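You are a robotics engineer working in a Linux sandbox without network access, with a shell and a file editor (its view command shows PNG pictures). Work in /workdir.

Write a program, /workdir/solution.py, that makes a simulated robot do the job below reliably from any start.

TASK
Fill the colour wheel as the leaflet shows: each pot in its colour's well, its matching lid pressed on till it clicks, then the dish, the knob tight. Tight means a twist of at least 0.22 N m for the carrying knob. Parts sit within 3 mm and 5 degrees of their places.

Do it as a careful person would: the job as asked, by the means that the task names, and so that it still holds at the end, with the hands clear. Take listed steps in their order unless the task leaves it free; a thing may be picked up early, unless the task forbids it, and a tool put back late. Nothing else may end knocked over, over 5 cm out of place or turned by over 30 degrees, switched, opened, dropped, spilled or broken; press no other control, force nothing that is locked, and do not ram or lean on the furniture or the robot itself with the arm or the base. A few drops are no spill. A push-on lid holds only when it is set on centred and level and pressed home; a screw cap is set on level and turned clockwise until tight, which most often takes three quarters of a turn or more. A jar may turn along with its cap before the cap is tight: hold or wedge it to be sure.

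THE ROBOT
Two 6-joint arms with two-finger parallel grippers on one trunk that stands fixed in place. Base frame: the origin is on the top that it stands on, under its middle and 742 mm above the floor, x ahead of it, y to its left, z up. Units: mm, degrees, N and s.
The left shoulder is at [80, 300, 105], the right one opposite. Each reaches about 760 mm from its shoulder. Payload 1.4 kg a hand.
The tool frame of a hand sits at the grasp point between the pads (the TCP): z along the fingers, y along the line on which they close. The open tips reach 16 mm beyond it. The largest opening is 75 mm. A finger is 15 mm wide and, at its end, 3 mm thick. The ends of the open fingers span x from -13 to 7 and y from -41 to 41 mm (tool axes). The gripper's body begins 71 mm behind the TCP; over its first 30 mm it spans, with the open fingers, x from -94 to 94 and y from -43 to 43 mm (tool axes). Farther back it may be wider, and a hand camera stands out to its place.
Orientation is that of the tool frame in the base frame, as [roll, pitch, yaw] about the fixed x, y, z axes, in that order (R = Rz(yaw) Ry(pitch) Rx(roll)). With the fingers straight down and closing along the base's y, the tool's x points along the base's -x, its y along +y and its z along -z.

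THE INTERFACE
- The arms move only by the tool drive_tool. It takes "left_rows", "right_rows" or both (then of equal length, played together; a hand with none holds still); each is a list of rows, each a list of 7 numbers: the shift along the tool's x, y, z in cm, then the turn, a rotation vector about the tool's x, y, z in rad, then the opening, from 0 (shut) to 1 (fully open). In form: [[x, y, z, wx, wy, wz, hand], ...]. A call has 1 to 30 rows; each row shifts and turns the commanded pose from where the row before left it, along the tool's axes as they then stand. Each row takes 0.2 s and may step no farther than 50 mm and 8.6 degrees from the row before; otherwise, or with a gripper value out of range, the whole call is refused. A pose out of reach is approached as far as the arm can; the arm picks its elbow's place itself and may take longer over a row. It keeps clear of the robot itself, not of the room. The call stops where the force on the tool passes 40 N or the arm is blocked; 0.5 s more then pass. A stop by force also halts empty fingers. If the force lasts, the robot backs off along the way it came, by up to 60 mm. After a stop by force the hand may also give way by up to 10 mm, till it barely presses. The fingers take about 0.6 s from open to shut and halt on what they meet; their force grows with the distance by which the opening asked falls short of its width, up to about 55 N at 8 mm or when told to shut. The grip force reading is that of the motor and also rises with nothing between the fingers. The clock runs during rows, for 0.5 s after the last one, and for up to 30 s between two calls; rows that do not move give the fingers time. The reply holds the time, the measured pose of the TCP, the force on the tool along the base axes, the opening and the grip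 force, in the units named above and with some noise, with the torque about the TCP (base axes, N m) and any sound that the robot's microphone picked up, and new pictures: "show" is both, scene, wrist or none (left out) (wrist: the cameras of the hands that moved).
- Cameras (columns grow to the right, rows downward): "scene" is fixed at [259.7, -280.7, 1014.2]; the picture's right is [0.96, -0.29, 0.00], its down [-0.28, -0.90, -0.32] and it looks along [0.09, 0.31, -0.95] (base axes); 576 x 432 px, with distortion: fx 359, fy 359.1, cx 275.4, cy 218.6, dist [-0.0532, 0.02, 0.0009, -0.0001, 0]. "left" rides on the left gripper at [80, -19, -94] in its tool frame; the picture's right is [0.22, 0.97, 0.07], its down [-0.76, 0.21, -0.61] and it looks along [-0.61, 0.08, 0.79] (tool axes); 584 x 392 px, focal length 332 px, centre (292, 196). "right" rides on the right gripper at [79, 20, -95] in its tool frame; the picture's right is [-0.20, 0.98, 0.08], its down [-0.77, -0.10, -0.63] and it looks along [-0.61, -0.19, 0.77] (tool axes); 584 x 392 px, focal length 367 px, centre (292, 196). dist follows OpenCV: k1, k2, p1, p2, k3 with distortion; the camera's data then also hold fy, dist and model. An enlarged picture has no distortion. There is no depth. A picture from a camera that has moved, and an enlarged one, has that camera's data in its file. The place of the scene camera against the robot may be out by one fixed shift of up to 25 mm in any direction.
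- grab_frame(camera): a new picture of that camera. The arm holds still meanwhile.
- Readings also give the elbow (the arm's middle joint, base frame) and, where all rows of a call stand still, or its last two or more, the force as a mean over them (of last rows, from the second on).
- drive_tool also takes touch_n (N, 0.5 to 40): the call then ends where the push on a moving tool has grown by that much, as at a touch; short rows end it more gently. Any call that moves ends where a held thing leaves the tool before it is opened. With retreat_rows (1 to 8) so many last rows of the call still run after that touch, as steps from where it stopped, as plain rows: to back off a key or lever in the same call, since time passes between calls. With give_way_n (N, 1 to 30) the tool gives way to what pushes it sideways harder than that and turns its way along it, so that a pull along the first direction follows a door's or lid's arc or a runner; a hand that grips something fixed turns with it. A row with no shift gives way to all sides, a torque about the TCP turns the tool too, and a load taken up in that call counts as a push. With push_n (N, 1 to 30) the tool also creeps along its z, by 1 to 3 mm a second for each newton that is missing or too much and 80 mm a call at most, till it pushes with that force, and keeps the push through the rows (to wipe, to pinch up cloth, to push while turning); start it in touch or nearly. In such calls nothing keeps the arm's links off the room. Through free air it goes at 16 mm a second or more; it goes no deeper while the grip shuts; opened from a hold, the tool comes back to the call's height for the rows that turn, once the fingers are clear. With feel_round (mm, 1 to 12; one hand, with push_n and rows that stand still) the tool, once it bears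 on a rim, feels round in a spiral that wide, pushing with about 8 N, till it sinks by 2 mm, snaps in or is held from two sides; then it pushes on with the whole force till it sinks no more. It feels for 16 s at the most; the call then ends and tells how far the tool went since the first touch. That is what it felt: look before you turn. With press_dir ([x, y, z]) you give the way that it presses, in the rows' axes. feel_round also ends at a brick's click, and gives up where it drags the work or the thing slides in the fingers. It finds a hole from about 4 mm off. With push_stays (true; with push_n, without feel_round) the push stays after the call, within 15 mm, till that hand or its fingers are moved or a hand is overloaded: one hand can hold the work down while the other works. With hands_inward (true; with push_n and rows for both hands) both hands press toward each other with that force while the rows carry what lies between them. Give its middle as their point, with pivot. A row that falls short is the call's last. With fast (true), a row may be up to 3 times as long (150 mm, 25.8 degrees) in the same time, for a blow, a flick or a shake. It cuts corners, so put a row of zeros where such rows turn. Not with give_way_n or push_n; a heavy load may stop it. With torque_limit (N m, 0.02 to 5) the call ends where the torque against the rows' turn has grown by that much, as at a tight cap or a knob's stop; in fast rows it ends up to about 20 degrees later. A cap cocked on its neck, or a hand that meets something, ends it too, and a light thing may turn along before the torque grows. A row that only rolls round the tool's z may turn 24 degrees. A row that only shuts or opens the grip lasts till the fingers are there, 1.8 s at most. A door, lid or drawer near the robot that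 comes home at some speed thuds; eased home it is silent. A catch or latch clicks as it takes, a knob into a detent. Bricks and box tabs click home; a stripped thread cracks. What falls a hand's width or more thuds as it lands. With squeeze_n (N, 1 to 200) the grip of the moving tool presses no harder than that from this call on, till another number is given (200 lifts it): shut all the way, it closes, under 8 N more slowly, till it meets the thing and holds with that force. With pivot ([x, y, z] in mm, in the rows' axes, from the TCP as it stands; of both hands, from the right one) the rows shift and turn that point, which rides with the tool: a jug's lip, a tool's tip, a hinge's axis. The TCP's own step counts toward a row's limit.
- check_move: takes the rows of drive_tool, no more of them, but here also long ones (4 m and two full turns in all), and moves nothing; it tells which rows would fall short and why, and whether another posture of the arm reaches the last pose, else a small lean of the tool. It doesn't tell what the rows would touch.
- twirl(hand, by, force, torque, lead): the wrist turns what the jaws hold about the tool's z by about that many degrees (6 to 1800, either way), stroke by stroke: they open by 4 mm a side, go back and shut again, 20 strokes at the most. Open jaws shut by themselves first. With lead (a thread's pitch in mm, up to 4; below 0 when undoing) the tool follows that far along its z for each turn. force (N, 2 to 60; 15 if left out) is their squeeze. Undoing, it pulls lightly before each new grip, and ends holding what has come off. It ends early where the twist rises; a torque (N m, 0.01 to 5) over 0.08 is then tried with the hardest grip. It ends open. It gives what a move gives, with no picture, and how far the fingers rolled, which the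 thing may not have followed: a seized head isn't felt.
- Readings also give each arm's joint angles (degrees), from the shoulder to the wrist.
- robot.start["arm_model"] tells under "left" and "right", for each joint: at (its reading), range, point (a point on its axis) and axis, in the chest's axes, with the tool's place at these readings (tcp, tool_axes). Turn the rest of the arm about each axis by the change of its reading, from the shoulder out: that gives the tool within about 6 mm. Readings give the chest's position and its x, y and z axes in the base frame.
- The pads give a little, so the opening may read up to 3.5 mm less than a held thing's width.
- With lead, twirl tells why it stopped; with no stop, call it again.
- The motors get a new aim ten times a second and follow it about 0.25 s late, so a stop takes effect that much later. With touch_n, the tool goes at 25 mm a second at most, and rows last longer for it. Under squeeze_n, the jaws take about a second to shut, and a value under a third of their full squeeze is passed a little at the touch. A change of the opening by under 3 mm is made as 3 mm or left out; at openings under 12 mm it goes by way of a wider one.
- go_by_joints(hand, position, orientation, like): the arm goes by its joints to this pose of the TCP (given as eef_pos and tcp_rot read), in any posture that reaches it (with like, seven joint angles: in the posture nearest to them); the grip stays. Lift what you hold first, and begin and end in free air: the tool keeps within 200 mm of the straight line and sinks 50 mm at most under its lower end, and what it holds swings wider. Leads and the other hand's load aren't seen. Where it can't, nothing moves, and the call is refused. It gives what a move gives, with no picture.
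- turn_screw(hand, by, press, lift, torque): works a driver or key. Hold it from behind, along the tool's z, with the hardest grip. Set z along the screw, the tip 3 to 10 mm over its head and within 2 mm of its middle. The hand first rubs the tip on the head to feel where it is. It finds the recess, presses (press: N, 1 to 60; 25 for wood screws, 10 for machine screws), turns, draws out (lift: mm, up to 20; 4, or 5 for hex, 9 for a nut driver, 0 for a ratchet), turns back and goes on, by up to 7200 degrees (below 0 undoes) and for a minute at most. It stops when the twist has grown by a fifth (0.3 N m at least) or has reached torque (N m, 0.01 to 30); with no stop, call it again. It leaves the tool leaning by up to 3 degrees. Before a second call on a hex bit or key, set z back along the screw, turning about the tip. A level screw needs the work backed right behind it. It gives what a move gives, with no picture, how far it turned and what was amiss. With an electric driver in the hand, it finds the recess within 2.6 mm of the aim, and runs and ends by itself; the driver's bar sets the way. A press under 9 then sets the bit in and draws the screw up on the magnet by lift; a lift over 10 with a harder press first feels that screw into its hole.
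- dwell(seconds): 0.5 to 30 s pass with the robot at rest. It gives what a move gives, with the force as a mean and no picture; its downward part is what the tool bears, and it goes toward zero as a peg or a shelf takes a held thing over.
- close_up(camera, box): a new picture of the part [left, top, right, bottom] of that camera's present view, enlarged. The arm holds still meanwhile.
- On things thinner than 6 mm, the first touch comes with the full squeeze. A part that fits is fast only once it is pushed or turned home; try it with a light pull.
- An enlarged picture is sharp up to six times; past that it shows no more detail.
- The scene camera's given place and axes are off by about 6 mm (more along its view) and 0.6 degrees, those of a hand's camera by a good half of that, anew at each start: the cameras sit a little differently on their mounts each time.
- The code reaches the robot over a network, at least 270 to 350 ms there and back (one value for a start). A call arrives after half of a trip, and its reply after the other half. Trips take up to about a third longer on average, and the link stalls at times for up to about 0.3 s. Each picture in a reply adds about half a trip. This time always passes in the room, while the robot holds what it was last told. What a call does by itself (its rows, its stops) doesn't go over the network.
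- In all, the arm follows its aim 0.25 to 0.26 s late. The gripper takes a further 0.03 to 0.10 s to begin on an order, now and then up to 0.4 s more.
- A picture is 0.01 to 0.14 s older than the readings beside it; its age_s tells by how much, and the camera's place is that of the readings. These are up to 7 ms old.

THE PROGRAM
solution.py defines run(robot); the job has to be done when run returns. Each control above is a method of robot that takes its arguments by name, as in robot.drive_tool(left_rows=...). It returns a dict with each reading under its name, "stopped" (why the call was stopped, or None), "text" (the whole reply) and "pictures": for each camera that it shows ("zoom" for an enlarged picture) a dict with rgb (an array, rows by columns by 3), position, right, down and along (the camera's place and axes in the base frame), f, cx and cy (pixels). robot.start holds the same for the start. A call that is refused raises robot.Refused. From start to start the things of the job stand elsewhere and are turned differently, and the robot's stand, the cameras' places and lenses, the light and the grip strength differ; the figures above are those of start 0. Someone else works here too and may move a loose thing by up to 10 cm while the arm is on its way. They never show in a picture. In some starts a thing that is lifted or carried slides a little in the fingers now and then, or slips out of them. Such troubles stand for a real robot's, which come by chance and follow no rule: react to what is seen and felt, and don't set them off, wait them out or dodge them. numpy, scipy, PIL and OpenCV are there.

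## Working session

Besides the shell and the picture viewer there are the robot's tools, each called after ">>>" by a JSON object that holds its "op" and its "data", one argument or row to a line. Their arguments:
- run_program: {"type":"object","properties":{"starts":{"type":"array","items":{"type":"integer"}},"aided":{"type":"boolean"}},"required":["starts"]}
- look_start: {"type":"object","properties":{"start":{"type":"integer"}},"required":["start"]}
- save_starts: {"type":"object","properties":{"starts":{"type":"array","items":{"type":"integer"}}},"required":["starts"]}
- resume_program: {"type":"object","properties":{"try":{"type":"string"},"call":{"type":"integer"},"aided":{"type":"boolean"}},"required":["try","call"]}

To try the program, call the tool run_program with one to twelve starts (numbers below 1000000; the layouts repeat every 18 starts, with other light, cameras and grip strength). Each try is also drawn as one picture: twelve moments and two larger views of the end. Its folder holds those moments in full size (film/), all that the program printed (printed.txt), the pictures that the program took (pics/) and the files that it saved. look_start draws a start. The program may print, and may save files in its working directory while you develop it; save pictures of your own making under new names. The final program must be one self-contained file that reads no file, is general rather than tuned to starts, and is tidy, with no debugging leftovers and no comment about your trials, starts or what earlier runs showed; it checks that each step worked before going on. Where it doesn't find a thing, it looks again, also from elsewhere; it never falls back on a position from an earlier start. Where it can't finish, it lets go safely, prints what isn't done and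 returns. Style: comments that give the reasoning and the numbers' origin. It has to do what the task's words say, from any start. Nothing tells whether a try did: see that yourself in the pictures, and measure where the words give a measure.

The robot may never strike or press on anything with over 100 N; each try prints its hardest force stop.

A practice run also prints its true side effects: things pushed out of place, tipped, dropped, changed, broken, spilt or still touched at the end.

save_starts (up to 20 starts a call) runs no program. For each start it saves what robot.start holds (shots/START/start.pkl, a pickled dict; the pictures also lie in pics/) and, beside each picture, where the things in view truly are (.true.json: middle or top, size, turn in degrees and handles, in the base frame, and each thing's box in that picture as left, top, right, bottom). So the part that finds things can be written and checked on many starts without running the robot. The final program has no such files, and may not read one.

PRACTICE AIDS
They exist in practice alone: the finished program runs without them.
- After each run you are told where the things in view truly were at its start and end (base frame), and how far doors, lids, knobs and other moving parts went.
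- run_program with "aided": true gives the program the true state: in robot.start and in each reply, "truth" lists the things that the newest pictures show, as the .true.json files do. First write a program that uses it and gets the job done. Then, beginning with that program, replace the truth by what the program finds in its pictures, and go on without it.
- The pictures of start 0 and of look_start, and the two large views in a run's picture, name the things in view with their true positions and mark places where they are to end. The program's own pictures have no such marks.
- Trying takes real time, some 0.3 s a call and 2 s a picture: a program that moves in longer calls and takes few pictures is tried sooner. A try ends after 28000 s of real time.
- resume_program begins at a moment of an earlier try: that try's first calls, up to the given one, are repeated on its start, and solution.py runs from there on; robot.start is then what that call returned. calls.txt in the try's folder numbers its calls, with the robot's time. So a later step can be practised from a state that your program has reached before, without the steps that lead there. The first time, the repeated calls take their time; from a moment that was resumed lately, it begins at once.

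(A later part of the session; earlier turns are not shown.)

```bash
cd /workdir && cat src/f_plan.py src/g_survey.py
```

```text
# ---------------------------------------------------------------------------
# Planning: how to get somewhere, how to hold a thing and where to look from.
# ---------------------------------------------------------------------------

HOVER = 40.0  # from this far above a grasp the fingertips clear a pot by about 20
# How the fingers may slant against a thing's axis. Beyond -34 and 56 from the upright, the
# gripper's body or the camera comes down to the mat; the rest are for things that have toppled.
PITCHES = np.array([-176, -162, -146, -132, -90, -78, -64, -48, -34, -22, -10, 0, 10, 18, 26, 34, 42, 50, 56,
                    68, 80, 90, 102, 116, 132, 136, 140, 143, 146, 166])


def shortfall(value, wanted, usual):
    """A cost that is 1 where a value falls short by the usual amount."""
    return (np.maximum(wanted - value, 0) / usual) ** 2


def raised(tool, rise):
    """Tool pose(s) drawn back upward, square to the line on which the fingers close."""
    closing = tool[..., :3, 1]
    return shift(rise * unit(Z - closing[..., 2:] * closing)) @ tool


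def skirting(scene, arm, postures, veer, near_side):
    """These postures, shifted so that the load goes round the wheel: the short way, or by the robot's side.

    It enters and leaves along a spoke that veers off the nearest by so many degrees.
    """
    tools = arm.pose(postures)
    clear = scene.wheel.radius + arm.load.radius + 15
    straight = (tools @ arm.hold - scene.wheel.pose)[:, :3, 3]
    start, end = straight[0], straight[-1]
    middle = -clear * X if near_side else (start + end) / 2
    first, last = (point if norm(point[:2]) > clear else point[2] * Z + clear * spoke(heading(point) + veer * np.sign(np.cross(point, middle)[2]))
                   for point in (start, end))
    between = np.r_[np.linspace(first, middle, 200), np.linspace(middle, last, 200)]
    between[:, :2] = unit(between[:, :2]) * np.maximum(norm(between[:, :2]), clear)[:, None]
    between[60:-60, 2] = min(start[2], end[2])
    way = np.r_[[start], between, [end]]
    way = resampled(way, norm(np.diff(way, axis=0)), np.linspace(0, 1, len(postures)))
    return arm.posture(shift(way - straight) @ tools)


def route(scene, arm, goal):
    """Postures to a goal: all joints turn evenly, and the shoulder lifts the hand over what is in the way.

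    A load is carried no higher than need be, and clear of the parts that are already in place.
    """
    even = np.linspace(arm.q, goal, 41)
    bulge = np.sin(np.linspace(0, np.pi, 41))[:, None]
    courses = [skirting(scene, arm, even, veer, near_side) for veer in (10, 30, 50) for near_side in (False, True)
               if arm.load in scene.pots + scene.lids]
    courses = [course for course in courses if leeway(course).min() > 0 and course[:, 2].min() > 38]
    courses += [even + bulge * [swing, 0, 0, 0, 0, 0] for swing in (0, -12, 12, -30, 30)]
    # Close to its own foot, the arm has to unfold before the hand can turn.
    courses += [even + bulge * ([0, 0, elbow, 60, 0, 0] - even[20] * [0, 1, 1, 1, 1, 0]) for elbow in (110, 70)]
    columns = np.r_[[0] * 20, 0:41, [40] * 20]
    lifts = np.arange(21)
    ways = []
    for course in courses:
        grid = course[:, None] - 1.5 * lifts[:, None] * np.eye(6)[1]
        room = scene.room(arm, grid)
        centres, radii = arm.balls(grid, arm.width, True)
        # Below 50 mm it could meet a pot that someone has moved.
        costs = shortfall(room, 28, 4) + shortfall((centres[..., 2] - radii).min(-1), 55, 8) + 0.1 * lifts
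        costs += shortfall(norm(links(grid)[3][..., :2, 3]), 110, 5)  # over its foot the swing is ill defined
        totals = [np.where(lifts == 0, 0, np.inf)]
        for column in columns:
            totals.append(minimum_filter1d(totals[-1], 3) + costs[column])
        chosen = [0]
        for total in totals[-2:0:-1]:
            chosen.insert(0, np.where(abs(lifts - chosen[0]) <= 1, total, np.inf).argmin())
        ways.append((room[columns, chosen].min() - min(room[0, 0], room[-1, 0], 15), grid[columns, chosen]))
        if ways[-1][0] > -2:
            break
    spare, path = max(ways, key=lambda way: way[0])
    note("  route", arm.side, goal.round(), "spare", spare, len(ways), len(courses)) if len(ways) > 1 or arm.load and len(courses) < 6 else None
    if spare < -8:
        raise Trouble("there is no free way for the arm")
    return paced(path)


def travel(scene, arm, goal):
    """Takes the other arm to its station, then this one to a posture."""
    other = scene.other(arm)
    moves = [(other, other.station)] if abs(other.q - other.station).max() > 8 else []
    for mover, posture in moves + [(arm, goal)]:
        path = route(scene, mover, posture)
        if mover.play(path)["stopped"]:
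            mover.shunned.append(posture)
            mover.play(paced(np.r_[[mover.q], path[norm(path - mover.q).argmin()::-1][1:5]]))
            raise Trouble("the arm was stopped on its way")
        if abs(mover.q - posture).max() > 4:
            note("  off by", mover.q - posture)
            mover.play(paced(np.linspace(mover.q, posture)))


def grasps(thing, lean=0.0):
    """Tool poses against a thing, one for each pitch, with the fingertips at its GRIP height."""
    pitches = np.radians(PITCHES)
    tips = 4.5 * abs(np.cos(pitches)) + 6 * abs(np.sin(pitches))  # how far they reach past the PAD
    # From beyond its foot, as for a pot that lies with its mouth to the wall, 8 mm of it are enough.
    by_foot = np.minimum(thing.solids[0, 1] + 8, thing.height - 2 - tips)
    heights = np.where(abs(PITCHES) > 125, by_foot, thing.GRIP * thing.scale + tips)
    return shift(heights[:, None] * Z) @ turn(X, lean) @ turn(Y, -PITCHES) @ DOWN @ shift(-PAD)


def awkwardness(scene, arm, thing, tools, width):
    """The cost of coming down to each of these tool poses; infinite where it can't be done."""
    q = arm.posture(np.array([raised(tools, rise) for rise in (0, 12, 25, HOVER)]))
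    slack = leeway(q).min(0)
    likely = (slack > 0) & (angle(tools[..., :3, 2], -Z) < 66)
    room = np.zeros(slack.shape)
    if likely.any():
        room[likely] = scene.room(arm, q[:, likely], width, [thing]).min(0)
    _, _, elbow, _, side, roll = np.moveaxis(q.min(0), -1, 0)
    # With the elbow nearly stretched, the readings are up to 15 mm farther out than the calibration knows.
    cost = shortfall(room, 12, 3.5) + shortfall(slack, 8, 4) + shortfall(elbow, 63, 8) + (side / 40) ** 2 + (roll / 120) ** 2
    # Pressed from a steep angle, a thing twists in the fingers.
    pitch, lean = (angle(tools[..., :3, axis], Z) - 90 for axis in (0, 1))
    cost += ((pitch - 12) / 28) ** 2 + (lean / 28) ** 2
    # The wheel's post shouldn't stand between the camera and the fingers.
    sight = apply(inv(scene.wheel.pose) @ tools, np.linspace(arm.camera[:3, 3], PAD, 8)[:5])
    cost += shortfall(cylinder_distance(sight, 0, 0, Wheel.COLLAR + 10).min(-1), 45, 18)
    # Over the wheel, the camera has to look down on its face.
    over_wheel = norm((tools - scene.wheel.pose)[..., :2, 3]) < scene.wheel.radius
    cost += over_wheel * shortfall(pitch, -5, 6)
    for posture in arm.shunned:
        cost += 8 * np.exp(-(norm(q[0] - posture) / 20) ** 2)
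    return np.where(room > 1, cost, np.inf)


def best_headings(scene, arm, thing, pose, holds, width, period=0):
    """For each grasp, the cost and tool pose at the best heading round the thing's axis."""
    tools = pose @ turn(Z, np.arange(0, 360, period or 10)) @ holds[:, None]
    costs = awkwardness(scene, arm, thing, tools, width)
    if thing is scene.knob and thing.is_on(pose):
        # It has to be turned through 80 degrees at least, and a steep grasp won't carry the torque.
        costs = maximum_filter1d(costs, 9, mode="wrap") + shortfall(-angle(tools[..., :3, 2], -Z), -20, 4)
    # Among equals, stay with what the arm is already poised for.
    costs += np.minimum(abs(arm.posture(raised(tools, HOVER)) - arm.q).max(-1) / 12, 1)
    return costs.min(1), tools[np.arange(len(holds)), costs.argmin(1)]


def free_spots(scene, thing):
    """Poses on the mat, well apart and as roomy as can be, where a thing can be stood to be taken anew."""
    far, side = scene.mat_half - thing.radius - 25
    spots = apply(scene.mat, plan_grid(np.arange(-far, far, 20), np.arange(-side, side, 20), 0)).reshape(-1, 3)
    room = np.min([norm(spots - other.pose[:3, 3]) - other.radius for other in scene.standing_about([thing])], 0)
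    for spot in scene.blocked:
        room[norm(spots - spot) < 70] = 0
    poses = []
    while room.max() > thing.radius + 15 and len(poses) < 10:
        poses.append(shift(spots[room.argmax()]))
        room[norm(spots - spots[room.argmax()]) < 90] = 0
    return poses


def tipped(thing, spot, tilt):
    """The poses of a thing that touches this spot with that tilt, to all sides."""
    pose = turn(Y, tilt) @ shift(-thing.height / 2 * Z)
    lowest = np.concatenate(thing.bodies(pose))[:, 2].min()
    return spot @ turn(Z, np.arange(0, 360, 45 if tilt % 180 else 360)) @ shift(-lowest * Z) @ pose


def plan_carry(scene, thing, holder=None, anew=False):
    """The next leg of a thing's way to its place: (arm, tool pose, pose of the thing there).

    The tool pose is that for taking it or, given the arm that holds it, for putting it down. Where no
    one grasp suits both ends, or with anew, the way leads over the mat, where either arm takes it anew.
    """
    wide, narrow = thing.width + 16, thing.width + 10
    anew = anew or (thing.fallen and isinstance(thing, Cap))  # where it fell, its way up is easily misread

    def options(pose, width, lean=0):
        rated = [best_headings(scene, arm, thing, pose, grasps(thing, lean), width) for arm in scene.arms]
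        return tuple(np.concatenate(part) for part in zip(*rated))

    if not holder:
        # A thing that is taken askew rights itself between the pads, or else when it is put down.
        leans = np.array([0, -12, 12, -24, 24])
        costs, tools = map(np.array, zip(*(options(thing.pose, wide + abs(lean) / 4, lean) for lean in leans)))
        costs += (leans[:, None] / 6) ** 2
        taking, tools = costs.min(0), tools[costs.argmin(0), np.arange(costs.shape[1])]
    # For each stop and each grasp, the costs of arriving there and of leaving.
    stops, arriving = [thing.place], [options(thing.place, narrow)[0]]
    leaving = list(arriving)
    spots = free_spots(scene, thing)
    # Stops are added until the way is cheap enough. Let go at 20 degrees, a thing drops onto its foot.
    for tilt, enough in [(None, 10), (0, 20), (20, 35), (90, 45), (180, np.inf)]:
        for k, spot in enumerate(spots * (tilt is not None)):
            for stop in tipped(thing, spot, tilt):
                stops.append(stop)
                arriving.append(options(stop, narrow)[0])
                leaving.append(arriving[1 + k] + 3 if tilt == 20 else arriving[-1])
        legs = (np.array(leaving)[:, None] + arriving).min(-1) + 4
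        onward = np.r_[0, np.minimum(legs[1:, 0], 100)]
        for _ in range(2):
            onward = np.minimum(onward, (legs + onward).min(1))
        onward[0] = np.inf if anew else 0
        if holder:
            hold = inv(holder.hold)[None]
            costs, tools = zip(*(best_headings(scene, holder, thing, stop, hold, narrow, thing.PERIOD) for stop in stops))
            totals = np.array(costs) + onward[:, None]
        else:
            totals = taking + arriving + onward[:, None]
        if totals.min() < enough:
            break
    note("  plan", thing.name, "held" if holder else "", "cost", totals.min(), "direct", totals[0].min(), "stops", len(stops))
    if np.isinf(totals.min()):
        if not holder:
            thing.lose()  # it may have been misread
        raise Trouble(f"the {thing.name} is out of the hands' reach")
    stop, choice = np.unravel_index(totals.argmin(), totals.shape)
    if holder:
        return holder, tools[stop][0], stops[stop]
    return scene.arms[choice // len(PITCHES)], tools[choice], stops[stop]


def lookouts(scene, arm, points):
    """Free postures over the mat, drawn at random, and how well each shows each point (0 to 1)."""
    postures = scene.chance.uniform([-85, -25, 60, 50, -25, -105], [85, 42, 125, 82, 25, 105], (4000, 6))
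    heights = arm.pose(postures)[:, 2, 3]
    postures = postures[(heights > 125) & (heights < 270)]
    postures = postures[scene.room(arm, postures) > 40]
    cameras = arm.pose(postures) @ arm.camera
    blank = arm.view(arm.robot.start["pictures"][arm.side])
    shown = sample(cv2.erode(blank.clear, np.ones((41, 41))), blank.pixels(apply(blank.pose @ inv(cameras), points)))
    rays = cameras[:, None, :3, 3] - points
    return postures, shown * np.clip((62 - angle(rays, Z)) / 20, 0, 1) * np.clip((560 - norm(rays)) / 200, 0, 1)


# ---------------------------------------------------------------------------
# Looking round.
# ---------------------------------------------------------------------------


def first_sighting(scene, arm):
    """Swings the arm inward, its fingers 200 mm above the table, until the wheel shows."""
    inward = -np.sign(arm.mount[1, 3])
    for swing in (30, 50, 10, 70):
        arm.play(paced(np.linspace(arm.q, [inward * swing, 0, 80, 83, 0, 0])))
        view = arm.look()
        pose = scene.sight_wheel(view, 280, range(0, 360, 5))
        if pose is not None:
            if not scene.sightings:
                scene.stand = inv(shift(pose[:3, 3]) @ turn(Z, heading(pose[:3, 0]))) @ scene.stand
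            scene.add_sighting(view, pose)
            scene.calibrate()
            return view
    raise Trouble("the wheel was not found")


def study_wheel(scene, arm):
    """Views of the wheel from postures that differ as much as they can."""
    views = [first_sighting(scene, arm)]
    for _ in range(5):
        postures, shown = lookouts(scene, arm, Wheel.WELLS + Wheel.FACE * Z)
        novelty = np.min([norm((postures - view.q) * [1.5, 1.5, 1.5, 1, 1, 0.5]) for view in views], 0)
        travel(scene, arm, postures[np.argmax(novelty * (shown.mean(1) > 0.6 * shown.mean(1).max()))])
        views.append(arm.look())
        pose = scene.sight_wheel(views[-1], 80)
        if pose is not None:
            scene.add_sighting(views[-1], pose)
            scene.calibrate()
    return views


def sweep(scene, arm, points, most):
    """Yields views until all these points have shown well, most of them twice."""
    postures, shown = lookouts(scene, arm, points)
    wanting = np.ones(len(points))
    for _ in range(most):
        gains = shown @ wanting**2
        if gains.max() < 0.012 * len(points):
            return
        travel(scene, arm, postures[gains.argmax()])
        wanting *= 1 - 0.75 * shown[gains.argmax()]
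        shown[norm(postures - postures[gains.argmax()]) < 25] = 0
        yield arm.look()


def own_half(scene, arm):
    """Points on an arm's half of the mat and on the table round it."""
    far, side = scene.mat_half + 60
    points = plan_grid(np.arange(-far, far - 20, 25), np.sign(arm.mount[1, 3]) * np.arange(-25, side, 25), 10).reshape(-1, 3)
    points = apply(scene.mat, points)
    return points[norm(points - scene.wheel.pose[:3, 3]) > scene.wheel.radius]


def survey(scene):
    """Calibrates both arms, measures the mat and finds the parts."""
    for arm in scene.arms:
        arm.play(paced(np.linspace(arm.q, PARKED)))
    views = []
    for arm in scene.arms:
        own = study_wheel(scene, arm)
        for view in sweep(scene, arm, own_half(scene, arm), 7):
            own.append(view)
            pose = scene.sight_wheel(view, 20)
            if pose is not None:
                scene.add_sighting(view, pose)
        arm.find_fingers(own)
        travel(scene, arm, PARKED)
        views += own
    error = scene.calibrate()
    note("calibrated", error, "scale", 150 * scene.wheel.scale, len(views), len(scene.sightings))
    for view in views:
        view.pose = view.arm.pose(view.q) @ view.arm.camera
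    scene.learn_colours(views)
    while not scene.measure_room(views):
        if len(views) > 45:
            raise Trouble("the mat's edges were not found")
        views += [view for arm in scene.arms for view in sweep(scene, arm, own_half(scene, arm), 7)]
    scene.identify(scene.parts, views)
    for arm in scene.arms:
        missing = [part for part in scene.parts if part.pose is None]
        note("missing", [part.name for part in missing]) if missing else None
        if missing:
            views += sweep(scene, arm, own_half(scene, arm), 7)
            scene.identify(missing, views)
    snapshot("survey", scene, views)


def find_wheel(scene, view):
    """Brings the wheel's pose up to date from a view of it and of what is on it. Gives how far it had moved."""
    before = level(scene.wheel.pose)
    together = [scene.wheel] + [part for part in scene.parts if part.home]
    for extent in (0, 140):
        scene.move_wheel(scene.wheel.spot(view, before, extent, range(-30, 31, 5)) if extent else before)
        fits = [scene.measure_together(together, view, [15, 15, 4, 0.6, 0.6, 2], reach) for reach in (5, 10, 20)]
        pose, merit = max(fits, key=lambda result: result[1])
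        note("   wheel", gap(before, pose), merit)
        moved = norm((pose - before)[:2, 3])
        found = merit > (SURE if moved > 6 else 0.3)  # it takes less to show that it has stayed
        scene.move_wheel(pose if found else before)
        shot("wheel", view, [(t, t.pose) for t in together[::-1]])
        if found:
            return moved
    raise Trouble("the wheel is not where it was")


def sits(scene, thing, view):
    """Whether this view shows a thing in its place. It tells little along the line of sight."""
    known, thing.pose = thing.pose, thing.place
    pose, merit = scene.measure_together([thing], view, [2, 2, 2, 3, 3, 1], 5)
    thing.pose = known
    merit -= scene.off_colour(thing, scene.unblocked(view, thing, pose), pose)
    step = gap(thing.place, pose)
    across = norm(np.cross(step[:3], unit(pose[:3, 3] - view.eye)))
    note("  check", thing.name, step, merit, across)
    shot("check", scene.unblocked(view, thing, pose), [(thing, pose)])
    # An empty well comes up to 0.37 as a pot, a bare pot to 0.24 as a lid.
    return merit > (0.48 if thing in scene.pots else 0.33) and across < 3 and norm(step[3:5]) < 5


def inspect(scene, things):
    """Looks at the wheel from several sides. Gives those of these things that never show in their places."""
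    for arm in sorted(scene.arms, key=lambda arm: -norm(arm.q - PARKED)):
        for view in sweep(scene, arm, apply(scene.wheel.pose, Wheel.WELLS + 50 * Z), 3):
            try:
                find_wheel(scene, view)
            except Trouble:
                continue
            things = [thing for thing in things if not sits(scene, thing, view)]
            if not things:
                return things
    return things


def search(scene, thing):
    """Looks for a lost thing: first about where it was last seen, then everywhere."""
    if norm((thing.last_seen - thing.place[:3, 3])[:2]) < 50:
        thing.fallen = bool(inspect(scene, [thing]))
        if not thing.fallen:
            thing.pose = thing.place
            return
    around = plan_grid(np.arange(-100, 101, 25), np.arange(-100, 101, 25), 15).reshape(-1, 3) + thing.last_seen * [1, 1, 0]
    arms = sorted(scene.arms, key=lambda arm: abs(norm(arm.foot[:3, 3] - thing.last_seen) - 330))
    views = []
    for arm, points, most in [(arms[0], around, 3)] + [(arm, own_half(scene, arm), 7) for arm in arms]:
        views += sweep(scene, arm, points, most)
        scene.identify([part for part in scene.parts if part.pose is None], views)
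        snapshot("search", scene, views)
        note(" search", thing.name, len(views), None if thing.pose is None else (thing.merit, thing.pose[:3, 3], angle(thing.pose[:3, 2], Z)))
        if thing.pose is not None:
            return
    # It may have toppled, or have been taken for another thing, so all are told apart anew.
    thing.fallen = True
    loose = [part for part in scene.parts if not part.home]
    for part in loose:
        part.lose()
    scene.identify(loose, views)
    if thing.pose is None:
        raise Trouble(f"the {thing.name} was not found")
```

```bash
cd /workdir && cat src/c_things.py src/b_vision.py src/dev.py
```

```text
# ---------------------------------------------------------------------------
# The things. Their sizes were measured in close-up pictures; a kit is larger or smaller
# as a whole by a few percent. Each pose lies in the middle of the thing's underside.
# ---------------------------------------------------------------------------

# In the leaflet's order, which runs clockwise round the wheel.
COLOURS = ("red", "orange", "yellow", "green", "teal", "blue", "purple", "pink")
TINTS = hue_tint([352, 22, 47, 115, 172, 228, 275, 328])
BROWN = hue_tint(16)


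class Thing:
    SOLIDS = []  # (radius, foot, top) of the cylinders that it is made of; the first is gripped
    GRIP = 0.0  # how far above its underside the fingertips end
    ENTRY = 0.0  # how far above its place it first meets what it goes onto
    REST = 0.0  # how far above its place it rests until it is pressed or turned home
    PERIOD = 0  # the turn after which it looks the same; 0 if it is round
    DOUBT = (4.0, 2.0)  # how far the camera may err about it in the hand, along and across the line of sight
    BIAS = 0.0  # how much farther off it looks there than it is

    def __init__(self, name, tint=WHITE, base=None, seat=(0, 0, 0)):
        self.name, self.tint = name, tint
        self.base, self.seat = base, np.array(seat, float)  # what it goes onto, and where on that
        self.scale = 1.0
        self.pose = None  # None while it is lost or held
        self.last_seen = np.zeros(3)
        self.home = False
        self.fallen = False  # then it may rest on anything, at any slant

    def outline(self, eye):
        outline = np.concatenate(self.sketch(eye / self.scale))
        outline["at"] *= self.scale
        return outline

    @property
    def solids(self):
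        return np.array(self.SOLIDS) * self.scale

    @property
    def width(self):
        return 2 * self.solids[0, 0]

    @property
    def radius(self):
        return self.solids[:, 0].max()

    @property
    def height(self):
        return self.solids[:, 2].max()

    @property
    def place(self):
        """The pose that it is to end in."""
        return self.base.pose @ shift(self.seat * self.scale)

    def lose(self):
        if self.pose is not None:
            self.last_seen = self.pose[:3, 3]
        self.pose, self.home = None, False

    def is_on(self, pose):
        """Whether in this pose it is on its place, if not yet pressed or turned home."""
        offset = (pose - self.place)[:3, 3]
        return norm(offset[:2]) < 5 and offset[2] < self.REST + 3 and angle(pose[:3, 2], Z) < 7

    def oriented(self, view, pose):
        """This pose, with what the outline leaves open (the way up, the turn) taken from a close view."""
        return pose

    def turning(self, pose):
        """The turn about its axis that this pose lacks to match its place."""
        lack = heading(self.place[:3, 0]) - heading(pose[:3, 0])
        return self.PERIOD and (lack + self.PERIOD / 2) % self.PERIOD - self.PERIOD / 2

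    def middle(self, pose=None):
        return apply(self.pose if pose is None else pose, self.height / 2 * Z)

    def bodies(self, pose=None):
        rims = [np.r_[radius * AROUND + low * Z, radius * AROUND + high * Z] for radius, low, high in self.solids]
        return [apply(self.pose if pose is None else pose, rim) for rim in rims]

    def skin(self, eye):
        """Points on its coloured side that face the camera."""
        radius, low, high = self.solids[0]
        facing = spoke(heading(eye) + np.arange(-50, 51, 10))
        return np.concatenate([radius * facing + height * Z for height in np.linspace(low, high, 7)[2:5]])

    def likeness(self, view):
        """How much each pixel looks like it. Neighbouring colours lie 24 degrees of hue apart."""
        hues = view.hues()
        return norm(hues) * np.clip((20 - angle(hues, self.tint)) / 10, 0, 1)


class Pot(Thing):
    SOLIDS = [(19.9, 0, 31), (17.7, 31, 37)]
    GRIP, ENTRY = 18.5, 11.0

    def sketch(self, eye):
        parts = [cylinder_end(eye, 20, 1.4, -1, self.tint), flanks(eye, 20, 1.5, 28, self.tint),
                 ring(19.8, 29, -Z, self.tint, AROUND @ eye > 25), cylinder_end(eye, 17.3, 37, 1, WHITE, EITHER_WAY)]
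        if eye[2] > 45:
            # The paint lies 6 below the mouth, whose near rim hides a part of it.
            paint = 16.3 * AROUND + 30.7 * Z
            at_mouth = paint + (eye - paint) * 6.3 / (eye[2] - 30.7)
            parts += [ring(16.3, 30.7, -AROUND, self.tint, norm(at_mouth[:, :2]) < 15.5),
                      ring(16, 36.9, -AROUND, self.tint - WHITE / 2, AROUND @ eye > 16)]
        if eye[2] < -20:
            parts[:1] = cylinder_end(eye, 19, 0.3, -1, self.tint), ring(19.6, 0.3, -AROUND, WHITE, AROUND @ eye > 20, EITHER_WAY)
        return parts


class Cap(Thing):
    """A thing whose outline is the same either way up."""

    def shade(self, view, pose):
        """For the spokes in sight, how little light comes from where this pose has the hollow underside."""
        raise NotImplementedError

    def twin(self, pose):
        return pose @ shift(self.solids[0, 1:].sum() * Z) @ DOWN

    def oriented(self, view, pose):
        """A hollow gives back under 0.45 of the light, a top over 0.6, as does a hollow from a low angle."""
        flipped = self.twin(pose)
        for under, over in ((pose, flipped), (flipped, pose)):
            slant = angle(-under[:3, 2], view.eye - under[:3, 3])
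            if slant < 72:
                shades = self.shade(view, under)
                if len(shades) < 20:
                    return pose
                return under if np.median(shades) < 0.5 else over if slant < 62 else pose
        return flipped if self.boss(view, flipped) > self.boss(view, pose) + 0.05 else pose

    def boss(self, view, pose):
        """How much its own colour carries on below the gripped part, seen from the side (0 to 1)."""
        radius, low, _ = self.solids[0]
        eye = apply(inv(pose), view.eye)
        rim = np.sign(eye[2] - low) * radius * spoke(heading(eye) + np.arange(-24, 25, 6))
        inside, near, far = sample(view.rgb, view.pixels(apply(pose, [rim + share * low * Z for share in (1.5, 0.8, -0.4)])))
        return np.mean(norm(near - far) / (norm(near - far) + norm(near - inside) + 1))


class Lid(Cap):
    SOLIDS = [(21.3, 0, 12.6)]
    GRIP, ENTRY, REST = 2.5, 6.8, 2.0
    DOUBT, BIAS = (3.0, 1.5), 1.1

    def sketch(self, eye):
        parts = [cylinder_end(eye, 21.5, -0.1, -1, self.tint), flanks(eye, 21.3, 0, 11.8, self.tint),
                 cylinder_end(eye, 20.8, 12.3, 1, self.tint)]
        if norm(eye) < 160 and angle(eye, Z) < 58:
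            # From above, its silhouette hardly tells its tilt; in the hand, the bright line of its bevel does.
            parts.append(ring(20.7, 12, unit(Z - AROUND), -WHITE, AROUND @ eye > 25, 1.8))
        return parts

    def skin(self, eye):
        return np.concatenate([radius * AROUND[::3] + self.height * Z for radius in (6, 13)])

    def shade(self, view, pose):
        rings = view.rings(pose, self.scale * np.arange(6, 20.5, 0.75), self.tint)
        rings = gaussian_filter1d(rings, 1, mode="wrap")
        return rings[:-4].min(0) / rings[-3:].max(0)


class Dish(Thing):
    SOLIDS = [(15.3, 0, 23.4), (75, 0, 15.8)]
    GRIP, ENTRY, PERIOD = 13.0, 32.6, 45  # it is held by its hub, above its eight ribs
    DOUBT = (5.5, 5.5)

    def sketch(self, eye):
        # From low down, the hub hides the far side of the rim.
        shown = (eye[2] > 17) & ((eye[2] > 50) | (angle(AROUND, -eye * [1, 1, 0]) > 22))
        return [cylinder_end(eye, 74, 4, -1, WHITE), ring(75, 15.8, -AROUND, WHITE, shown),
                ring(71.5, 15.8, AROUND, WHITE, shown), ring(4.35, 23.4, AROUND, WHITE, eye[2] > 30)[::2]]

    def oriented(self, view, pose):
        """The leaflet shows the ribs pointing at the wells. Their tops, 10.2 up, are thin bright lines."""
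        headings = np.arange(0, 360, 0.5)
        pixels = view.pixels(apply(pose, self.scale * (np.arange(30, 60, 3)[:, None, None] * spoke(headings) + 10.2 * Z)))
        ridges = -gaussian_filter1d(sample(view.rgb, pixels) @ WHITE, 3, order=2, mode="wrap")
        ridges *= minimum_filter1d(sample(view.clear, pixels), 15, mode="wrap")
        return pose @ turn(Z, headings[ridges.sum(0).reshape(8, -1).sum(0).argmax()])

    def likeness(self, view):
        """Table and wall may be as white as it is, but they have no ribs and rim."""
        light = cv2.GaussianBlur(view.rgb, (0, 0), 1).min(-1)
        lines = view.clear * (cv2.morphologyEx(light, cv2.MORPH_TOPHAT, np.ones((9, 9))) > 18)
        white = view.clear * np.clip((light - 70) / 40, 0, 1) * (norm(chroma(view.rgb)) < 0.15 * light)
        return white * np.minimum(cv2.GaussianBlur(lines * white, (0, 0), 10) / 0.05, 1)


class Knob(Cap):
    SOLIDS = [(17.8, 6, 27.4), (12, 0, 6)]
    GRIP, ENTRY, REST = 9.0, 9.2, 6.9

    def sketch(self, eye):
        parts = [cylinder_end(eye, 17.3, 6.2, -1, self.tint), flanks(eye, 17.5, 6, 26, self.tint),
                 cylinder_end(eye, 16.6, 27.6, 1, self.tint)]
        if eye[2] > 40:
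            # Its top is lighter or darker than its side, as the light falls.
            parts.append(ring(16.1, 27.6, -AROUND, WHITE, AROUND @ eye > 25, EITHER_WAY))
        return parts

    def shade(self, view, pose):
        """The bore is narrow and easily missed, so its darkest part counts for all."""
        rings = view.rings(pose @ shift(Z), np.array([1, 2.5, 4, 7, 8.5]), WHITE)
        return 2 * np.percentile(np.append(rings[:3], 1), 15) / rings[3:].mean(0)

    def likeness(self, view):
        """Brown is a dark, dull orange."""
        rgb = cv2.GaussianBlur(view.rgb, (0, 0), 1.2)
        strength = norm(chroma(rgb)) / (rgb.max(-1) + 15)
        dull = np.clip((strength - 0.12) / 0.08, 0, 1) * np.clip((160 - rgb.max(-1)) / 40, 0, 1)
        return view.clear * dull * np.clip((22 - angle(chroma(rgb), BROWN)) / 10, 0, 1)


class Wheel(Thing):
    FACE, WELL_FLOOR, COLLAR, STUD = 26.7, 15.7, 67.7, 100.3
    WELLS = 81.5 * spoke(-45 * np.arange(8))
    SOLIDS = [(111, 0, FACE), (17, FACE, COLLAR), (5, COLLAR, STUD)]

    def sketch(self, eye):
        parts = []
        for k, tint in enumerate(TINTS):
            well = ring(21.3, self.FACE, AROUND, tint)[::2]
            well["at"] += self.WELLS[k]
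            border, rim = spoke(22.5 - 45 * k), spoke(np.arange(-18, 19, 3) - 45 * k)
            line = np.arange(32, 105, 5)[:, None] * border + self.FACE * Z
            parts += [well, edges(line, border, np.cross(Z, border), unit(tint + TINTS[k - 1]), 2.0),
                      edges(108.4 * rim + self.FACE * Z, np.cross(Z, rim), -rim, tint)]
        return parts

    def sector(self, k):
        """The corners of the kth colour's part of the face."""
        return apply(self.pose, self.scale * (np.r_[111 * spoke(np.linspace(-23, 23, 5) - 45 * k), [0 * Z]] + self.FACE * Z))

    def spot(self, view, around, extent, turns):
        """Matches the sectors' hues in a plan of the picture; gives the best pose near around."""
        wide, near = np.arange(-extent - 108, extent + 109, 4), np.arange(-108, 109, 4)
        hues = sample(view.hues(), view.pixels(apply(around, plan_grid(wide, wide, self.FACE))))
        face = plan_grid(near, near, 0)
        matches = []
        for yaw in turns:
            sector = np.round((yaw - heading(face)) / 45).astype(int) % 8
            in_well = norm(face - apply(turn(Z, yaw), self.WELLS)[sector]) < 21
            painted = (norm(face) > 25) & (norm(face) < 107) & ~in_well
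            pattern = painted[..., None] * (TINTS[sector] - TINTS.mean(0))
            likeness = cv2.matchTemplate(hues, pattern.astype(np.float32), cv2.TM_CCORR)
            i, j = np.unravel_index(likeness.argmax(), likeness.shape)
            matches.append((likeness.max(), 4 * i - extent, 4 * j - extent, yaw))
        _, x, y, yaw = max(matches)
        return around @ shift([x, y, 0]) @ turn(Z, yaw)


# ---------------------------------------------------------------------------
# Seeing. A thing is measured by sliding the outline of its model onto the edges in a
# hand camera's picture. The scene camera isn't used: the arms often fill its view.
# ---------------------------------------------------------------------------

# A point of an outline. Its tint weighs red, green and blue into a value that rises
# toward "inward"; with a width, the value dips along a line that wide instead, and
# with EITHER_WAY for a width, it may rise or fall.
EITHER_WAY = -1.0
EDGE = np.dtype([("at", float, 3), ("along", float, 3), ("inward", float, 3), ("tint", float, 3), ("width", float)])
AROUND = spoke(np.arange(0, 360, 7.5))
WHITE = np.ones(3) / 3


def edges(at, along, inward, tint, width=0.0):
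    made = np.zeros(len(at), EDGE)
    for field, value in zip(EDGE.names, (at, along, inward, tint, width)):
        made[field] = value
    return made


def ring(radius, height, inward, tint, shown=True, width=0.0):
    whole = edges(radius * AROUND + height * Z, np.cross(Z, AROUND), inward, tint, width)
    return whole[np.broadcast_to(shown, len(whole))]


def carried(pose, outline):
    """An outline, given in this pose's axes, in the outer ones."""
    along, inward = (outline[way] @ pose[:3, :3].T for way in ("along", "inward"))
    return edges(apply(pose, outline["at"]), along, inward, outline["tint"], outline["width"])


def flanks(eye, radius, low, high, tint):
    """The two straight sides of a cylinder's silhouette."""
    heights = np.arange(low + 2, high - 1, 2.5)[:, None] * Z
    half = np.degrees(np.arccos(min(1, radius / max(norm(eye[:2]), 1))))
    sides = [edges(radius * out + heights, Z, -out, tint) for out in spoke(heading(eye) + np.array([-half, half]))]
    return np.concatenate(sides)[:None if half > 45 else 0]


def cylinder_end(eye, radius, height, facing, tint, width=0.0):
    """The arc of a cylinder's silhouette at its end that faces up (1) or down (-1)."""
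    near = AROUND @ eye > radius
    if (eye[2] - height) * facing > 0:
        return ring(radius, height, -AROUND, tint, ~near, width)
    return ring(radius, height, -facing * Z, tint, near, width)


def chroma(rgb):
    """Colour less its grey part. Its direction outlasts shade and glare."""
    return rgb - rgb.mean(-1, keepdims=True)


def hue_tint(degrees):
    return unit(np.cos(np.radians(np.asarray(degrees)[..., None] - [0, 120, 240])))


def sample(image, pixels):
    if not pixels.size:
        return np.zeros(pixels.shape[:2] + image.shape[2:])
    grid = pixels.astype(np.float32)
    return cv2.remap(image, grid[..., 0], grid[..., 1], cv2.INTER_LINEAR, borderMode=cv2.BORDER_REPLICATE)


class View:
    """A picture, its camera's pose, and a mask of where nothing known blocks the sight."""

    def __init__(self, picture, pose, balance):
        self.rgb = (picture["rgb"] * balance).astype(np.float32)
        self.focal = picture["f"]
        self.centre = np.array([picture["cx"], picture["cy"]]) - 0.5  # counted from a pixel's middle
        self.pose = pose
        self.clear = np.zeros(self.rgb.shape[:2], np.float32)
        self.clear[3:-3, 3:-3] = 1

    @property
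    def eye(self):
        return self.pose[:3, 3]

    def pixels(self, points):
        ahead = apply(inv(self.pose), points)
        return ahead[..., :2] / np.maximum(ahead[..., 2:], 5) * self.focal + self.centre

    def sees(self, points):
        return sample(self.clear, self.pixels(points).reshape(1, -1, 2))[0] > 0.5

    def colours(self, points):
        """The colours at those of these points that are in sight."""
        return sample(self.rgb, self.pixels(points)[None])[0][self.sees(points)]

    def rings(self, pose, radii, tint):
        """The strength of a tint's light (the picture's gamma undone) on rings about a pose, along the spokes in sight."""
        pixels = self.pixels(apply(pose, radii[:, None, None] * AROUND))
        return np.maximum(sample(self.rgb, pixels) ** 2.2 @ tint, 1)[:, sample(self.clear, pixels).min(0) > 0.5]

    def behind(self, bodies, border=3):
        """This view with convex bodies, given by their corners, masked out."""
        view = copy.copy(self)
        view.clear = self.clear.copy()
        for corners in bodies:
            if apply(inv(self.pose), corners)[:, 2].max() > 5:
                hull = cv2.convexHull(self.pixels(corners).round().astype(np.int32))
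                cv2.fillConvexPoly(view.clear, hull, 0)
                cv2.polylines(view.clear, [hull], True, 0, 2 * border)
        return view

    def hues(self):
        """Each pixel's chroma direction, faded out where it is nearly grey or blocked."""
        rgb = cv2.GaussianBlur(self.rgb, (0, 0), 0.8)
        colour = chroma(rgb)
        # Table, mat and walls stay under 0.25 in this measure of saturation.
        weight = np.clip((norm(colour) / (rgb.max(-1) + 15) - 0.17) / 0.12, 0, 1) * self.clear
        return unit(colour) * weight[..., None]

    def slid(self, outline, pose, extent):
        """The pose, slid level by up to extent, in which most of the outline parts two different colours."""
        outline = carried(pose, outline[outline["width"] == 0])
        steps = plan_grid(*[np.arange(-extent, extent + 1, 2.5)] * 2, 0).reshape(-1, 1, 3)
        inner, outer = (self.pixels(outline["at"] + steps + depth * outline["inward"]) for depth in (2, -2))
        rises = ((sample(self.rgb, inner) - sample(self.rgb, outer)) * outline["tint"]).sum(-1)
        return shift(steps[(np.tanh(rises / 15) * sample(self.clear, inner)).sum(1).argmax(), 0]) @ pose

    def find(self, outline, pose, reach):
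        """Looks for each visible point's edge within reach (mm) across it.

        Gives the points, the pixels of their edges, the normals there, and which were found.
        """
        outline = outline[self.sees(apply(pose, outline["at"]))]
        if not len(outline):
            return np.zeros((0, 3)), np.zeros((0, 2)), np.zeros((0, 2)), np.zeros(0, bool)
        at, width = outline["at"], outline["width"]
        here = self.pixels(apply(pose, at))
        along, inward = (10 * (self.pixels(apply(pose, at + 0.1 * outline[way])) - here) for way in ("along", "inward"))
        normal = unit(along[:, ::-1] * [1, -1])
        stretch = (normal * inward).sum(1)
        normal[stretch < 0] *= -1
        span = np.clip(reach * self.focal / norm(apply(pose, at) - self.eye), 2, 30)
        # Steps of half a pixel; wide lines get longer ones, so that one filter suits all.
        step = np.maximum(0.5, width * abs(stretch) / 4)
        count = int(2 * span.max()) + 8
        offsets = step[:, None] * np.arange(-count, count + 1)
        rgb = sample(self.rgb, here[:, None] + normal[:, None] * offsets[..., None])
        # Edges are picked by how they look, then placed by the light itself (the picture's gamma undone),
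        # since blur shifts their look toward the dark side.
        values = (np.array([rgb, rgb**2.2]) * outline["tint"][:, None]).sum(-1)
        rises = np.where(width[:, None] > 0, 4 * gaussian_filter1d(values, 2, order=2), gaussian_filter1d(values, 1.6, order=1))
        look, light = np.where(width[:, None] == EITHER_WAY, abs(rises), rises)
        peaks = (look == maximum_filter1d(look, 3)) & (abs(offsets) <= span[:, None])
        liking = peaks * look / (1 + (offsets / span[:, None]) ** 2)
        rows, best = np.arange(len(at)), liking[:, 4:-4].argmax(1) + 4
        best += np.argmax([light[rows, best + k] for k in range(-2, 3)], 0) - 2
        before, peak, after = (light[rows, best + k] for k in (-1, 0, 1))
        between = np.clip(0.5 * (before - after) / np.minimum(before - 2 * peak + after, -1e-6), -1, 1)
        # Grain alone gives responses of up to about 1.
        return at, here + normal * (offsets[rows, best] + between * step)[:, None], normal, liking.max(1) > 1.3


def fit(outline, views, pose, spread, reach):
    """Slides an outline (a function of the camera's place) onto the pictures' edges.

    spread is how far the pose may be out, as (x, y, z, three turns); reach how far off its
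    edges are sought at first. Gives the pose, the edge points met and those in sight.
    """
    start = pose
    stiffness = np.diag(np.asarray(spread, float) ** -2.0)
    for span in np.geomspace(reach, 0.8, 3 + int(np.log2(reach))):
        sightings = [(view, *view.find(outline(apply(inv(pose), view.eye)), pose, span)) for view in views]
        for _ in range(4):
            system, pull, met, seen = stiffness.copy(), stiffness @ gap(pose, start), 0, 0
            for view, at, pixels, normal, found in sightings:
                points = apply(pose, at)
                now = view.pixels(points)
                miss = ((pixels - now) * normal).sum(1)
                depth = np.maximum(apply(inv(view.pose), points)[:, 2], 5)
                slope = np.c_[normal * view.focal, -((now - view.centre) * normal).sum(1)]
                slope = slope / depth[:, None] @ view.pose[:3, :3].T
                jacobian = np.c_[slope, np.radians(np.cross(points - pose[:3, 3], slope))]
                usual = np.maximum(0.6, 0.3 * span * view.focal / depth)
                weight = found / (1 + (miss / usual) ** 2) / usual
                system += jacobian.T * weight @ jacobian
                pull += jacobian.T @ (weight * miss)
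                met += (found & (abs(miss) < 1.5 * usual)).sum()
                seen += len(at)
            pose = nudge(pose, np.linalg.solve(system, pull))
    return pose, met, seen



import pickle, traceback, builtins, time, re, os
class Log:
    def __init__(s,robot): s.r=robot;s.start=robot.start;s.Refused=robot.Refused;s.log=[];s.n=0;s.t=0;s.add('start',{},robot.start)
    def add(s,n,k,r):
        r=dict(r);r['pictures']={c:{**p,'rgb':cv2.imencode('.png',p['rgb'])[1]} for c,p in r.get('pictures',{}).items()};r['call']=s.n
        s.t=r.get('time_s',s.t)
        s.log.append((n,k,r))
    def __getattr__(s,n):
        if n.startswith('__'): raise AttributeError(n)
        def f(**k):
            if _S: snapshot('call',_S[-1],0)
            s.n+=1;r=getattr(s.r,n)(**k);s.add(n,k,r);return r
        return f
    def note(s,k,v): s.log.append(('note',k,v))
    def save(s): pickle.dump(s.log,open('log.pkl','wb'))
np.set_printoptions(precision=1,suppress=True,linewidth=200)
_job=run
def note(*a):
    with open('notes.txt','a') as f: print(f'[{LOG.n} {LOG.t:.0f}s]',*[round(float(x),2) if isinstance(x,(float,np.floating)) else re.sub(r'\s+',' ',str(x)) if isinstance(x,np.ndarray) else x for x in a],file=f)
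def keep(k,v): LOG.note(k,v)
def tell(r):
    extra=[l for l in r['text'].split('\n') if l.strip() and not re.match(r'(time_s|left_|right_|chest|truth|\w+ joints allow)',l)]
    if extra: note('    >',re.sub(r'the force on the tool changed by as much as was asked; the commanded pose now lies on the row.s line, as far along as the tool got','TOUCH',' | '.join(extra))[:330])
_S=[]
_init=Scene.__init__
def _i(s,arms): _init(s,arms);_S.append(s)
Scene.__init__=_i
def state(S):
    return dict(scene={k:v for k,v in S.__dict__.items() if k in('mat','mat_half','wall','stand')},
      arms=[{**{k:v for k,v in a.__dict__.items() if k not in('robot','load','pictures')},'load':a.load.name if a.load else None} for a in S.arms],
      things=[{k:v for k,v in t.__dict__.items() if k!='base'} for t in [S.wheel]+S.parts])
def snapshot(name,S,views): keep('state',(name,LOG.n,copy.deepcopy(state(S))))
def shot(name,view,items):
    keep('shot',(name,LOG.n,view.pose,np.packbits(view.clear>.5),[(t.name,T) for t,T in items],copy.deepcopy(state(_S[-1]))))
def resumed(robot):
    st,first=pickle.loads(RESUME);now=robot.start;robot.start={**first,**now,'pictures':first['pictures']};robot.log[0][2]['arm_model']=first['arm_model']
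    robot.log[0][2]['pictures']={c:{**p,'rgb':cv2.imencode('.png',p['rgb'])[1]} for c,p in first['pictures'].items()}
    S=Scene([Arm(robot,h) for h in('left','right')]);S.__dict__.update(st['scene']);by={t.name:t for t in [S.wheel]+S.parts}
    for t,d in zip([S.wheel]+S.parts,st['things']): t.__dict__.update({k:v for k,v in d.items() if k!='seat' and not(k=='tint' and t is S.knob)})
    for a,d in zip(S.arms,st['arms']): q=a.q;a.__dict__.update(d);a.load=by.get(d['load']);a.pictures={};note('resumed',a.q-q);a.q=q
    return S
def run(robot):
    global LOG
    LOG=Log(robot)
    try: _job(LOG)
    except Exception: note(traceback.format_exc());print('CRASH',traceback.format_exc()[-200:])
    finally: note('cpu',time.process_time());snapshot('end',_S[-1],0);LOG.save()
def zoom(arm,thing,pose):
    c=View(LOG.start['pictures'][arm.side],arm.tool@arm.camera,1).pixels(thing.middle(pose)).round().astype(int).tolist()
    if not isinstance(thing,Dish): arm.robot.close_up(camera=arm.side,box=[c[0]-110,max(c[1]-110,0),c[0]+110,c[1]+85]);keep('zoom',(LOG.n,arm.side,thing.name,pose))
def uvz(a,h=0):
    ahead=unit(sight_line(a)*[1,1,0]);B=np.array([ahead,np.cross(Z,ahead),Z]);m=-misfit(a,h);return np.r_[B@m[:3],(B@m[3:])[:2]]
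```

```bash
cd /workdir && cat build.sh ed.py exp.sh nv.sh sum.sh && cat exp/r1.py && ./build.sh
```

```text
#!/bin/bash
cd /workdir; cat src/[a-z]_*.py src/dev.py > solution.py; python3 -m py_compile solution.py
def sub(f,a,b):
    import glob;f=glob.glob(f'/workdir/src/{f}*.py')[0] if len(f)<4 else f
    s=open(f).read();assert s.count(a)==1,(f,a,s.count(a));open(f,'w').write(s.replace(a,b))
def redef(f,name,new):
    """replace a top-level function or a method by name"""
    import glob,ast;f=glob.glob(f'/workdir/src/{f}*.py')[0];s=open(f).read();t=ast.parse(s)
    for part in name.split('.'): t=[n for n in t.body if getattr(n,'name',0)==part][0]
    L=s.split('\n');L[min([t.lineno]+[d.lineno for d in t.decorator_list])-1:t.end_lineno]=new.strip('\n').split('\n') if new else [];open(f,'w').write('\n'.join(L))
#!/bin/bash
# ./exp.sh FILE RUN CALL : FILE defines job(scene)
cd /workdir; ./build.sh
python3 - $2 $3 >> solution.py <<'P'
import sys,pickle,zlib,base64;sys.path.insert(0,'/workdir')
from tools import load
L=load(sys.argv[1]);c=int(sys.argv[2])
st=[r[-1] for n,k,r in L if n=='note' and k in('shot','state') and r[1]<=c][-1]
first={'arm_model':L[0][2]['arm_model'],'pictures':{k:{**p,'rgb':p['rgb']*0} for k,p in L[0][2]['pictures'].items()}}
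print('import zlib,base64\nRESUME=zlib.decompress(base64.b64decode(%r))\n_job=lambda robot:job(resumed(robot))'%base64.b64encode(zlib.compress(pickle.dumps((st,first)))))
P
cat $1 >> solution.py; python3 -m py_compile solution.py
#!/bin/bash
# brief notes: ./nv.sh run [from to]
awk -v a=${2:-0} -v b=${3:-99999} '/^\[/{n=substr($1,2)+0} n>=a&&n<=b' runs/$1/notes.txt | grep -v -E "${SKIP:-] +(hold|wheel|base|see|miss|down|plan|shut|fingers|mat|wall) |TOUCH|^ }" | sed -E 's/ +/ /g; s/ -?0\. ?\]/]/g; s/stopped in row [0-9]+ \([a-z]+ hand\): //; s/the [a-z]+ tool went since the first touch/went/; s/; the commanded pose is now the measured one//; s/ and bears again, or is held from two sides//' | cut -c1-170
#!/bin/bash
for d in runs/$1*; do echo "== $d L$(( ${d##*start} % 18 ))"; grep -hE "TROUBLE|missing|Traceback|Error|stopped in row.*limit at|out of reach|thud| search " $d/notes.txt | cut -c1-${W:-150} | head -${N:-14}; grep -h twist $d/notes.txt | tail -1; echo "pecks $(grep -c ' peck ' $d/notes.txt) snaps $(grep -c 'snap' $d/notes.txt) setdowns $(grep -c 'set down' $d/notes.txt) strokes $(grep -c ' stroke ' $d/notes.txt) $(grep -h ' cpu' $d/notes.txt)"; done

def job(scene):
    scene.wheel.home = True
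    orig = Dish.oriented
    Dish.oriented = lambda s, v, p: orig(s, v, p) @ turn(Z, 0 if s.home else 14)
    bring_home(scene, scene.dish)
    print(inspect(scene, [scene.dish]))
    clear_away(scene)
```

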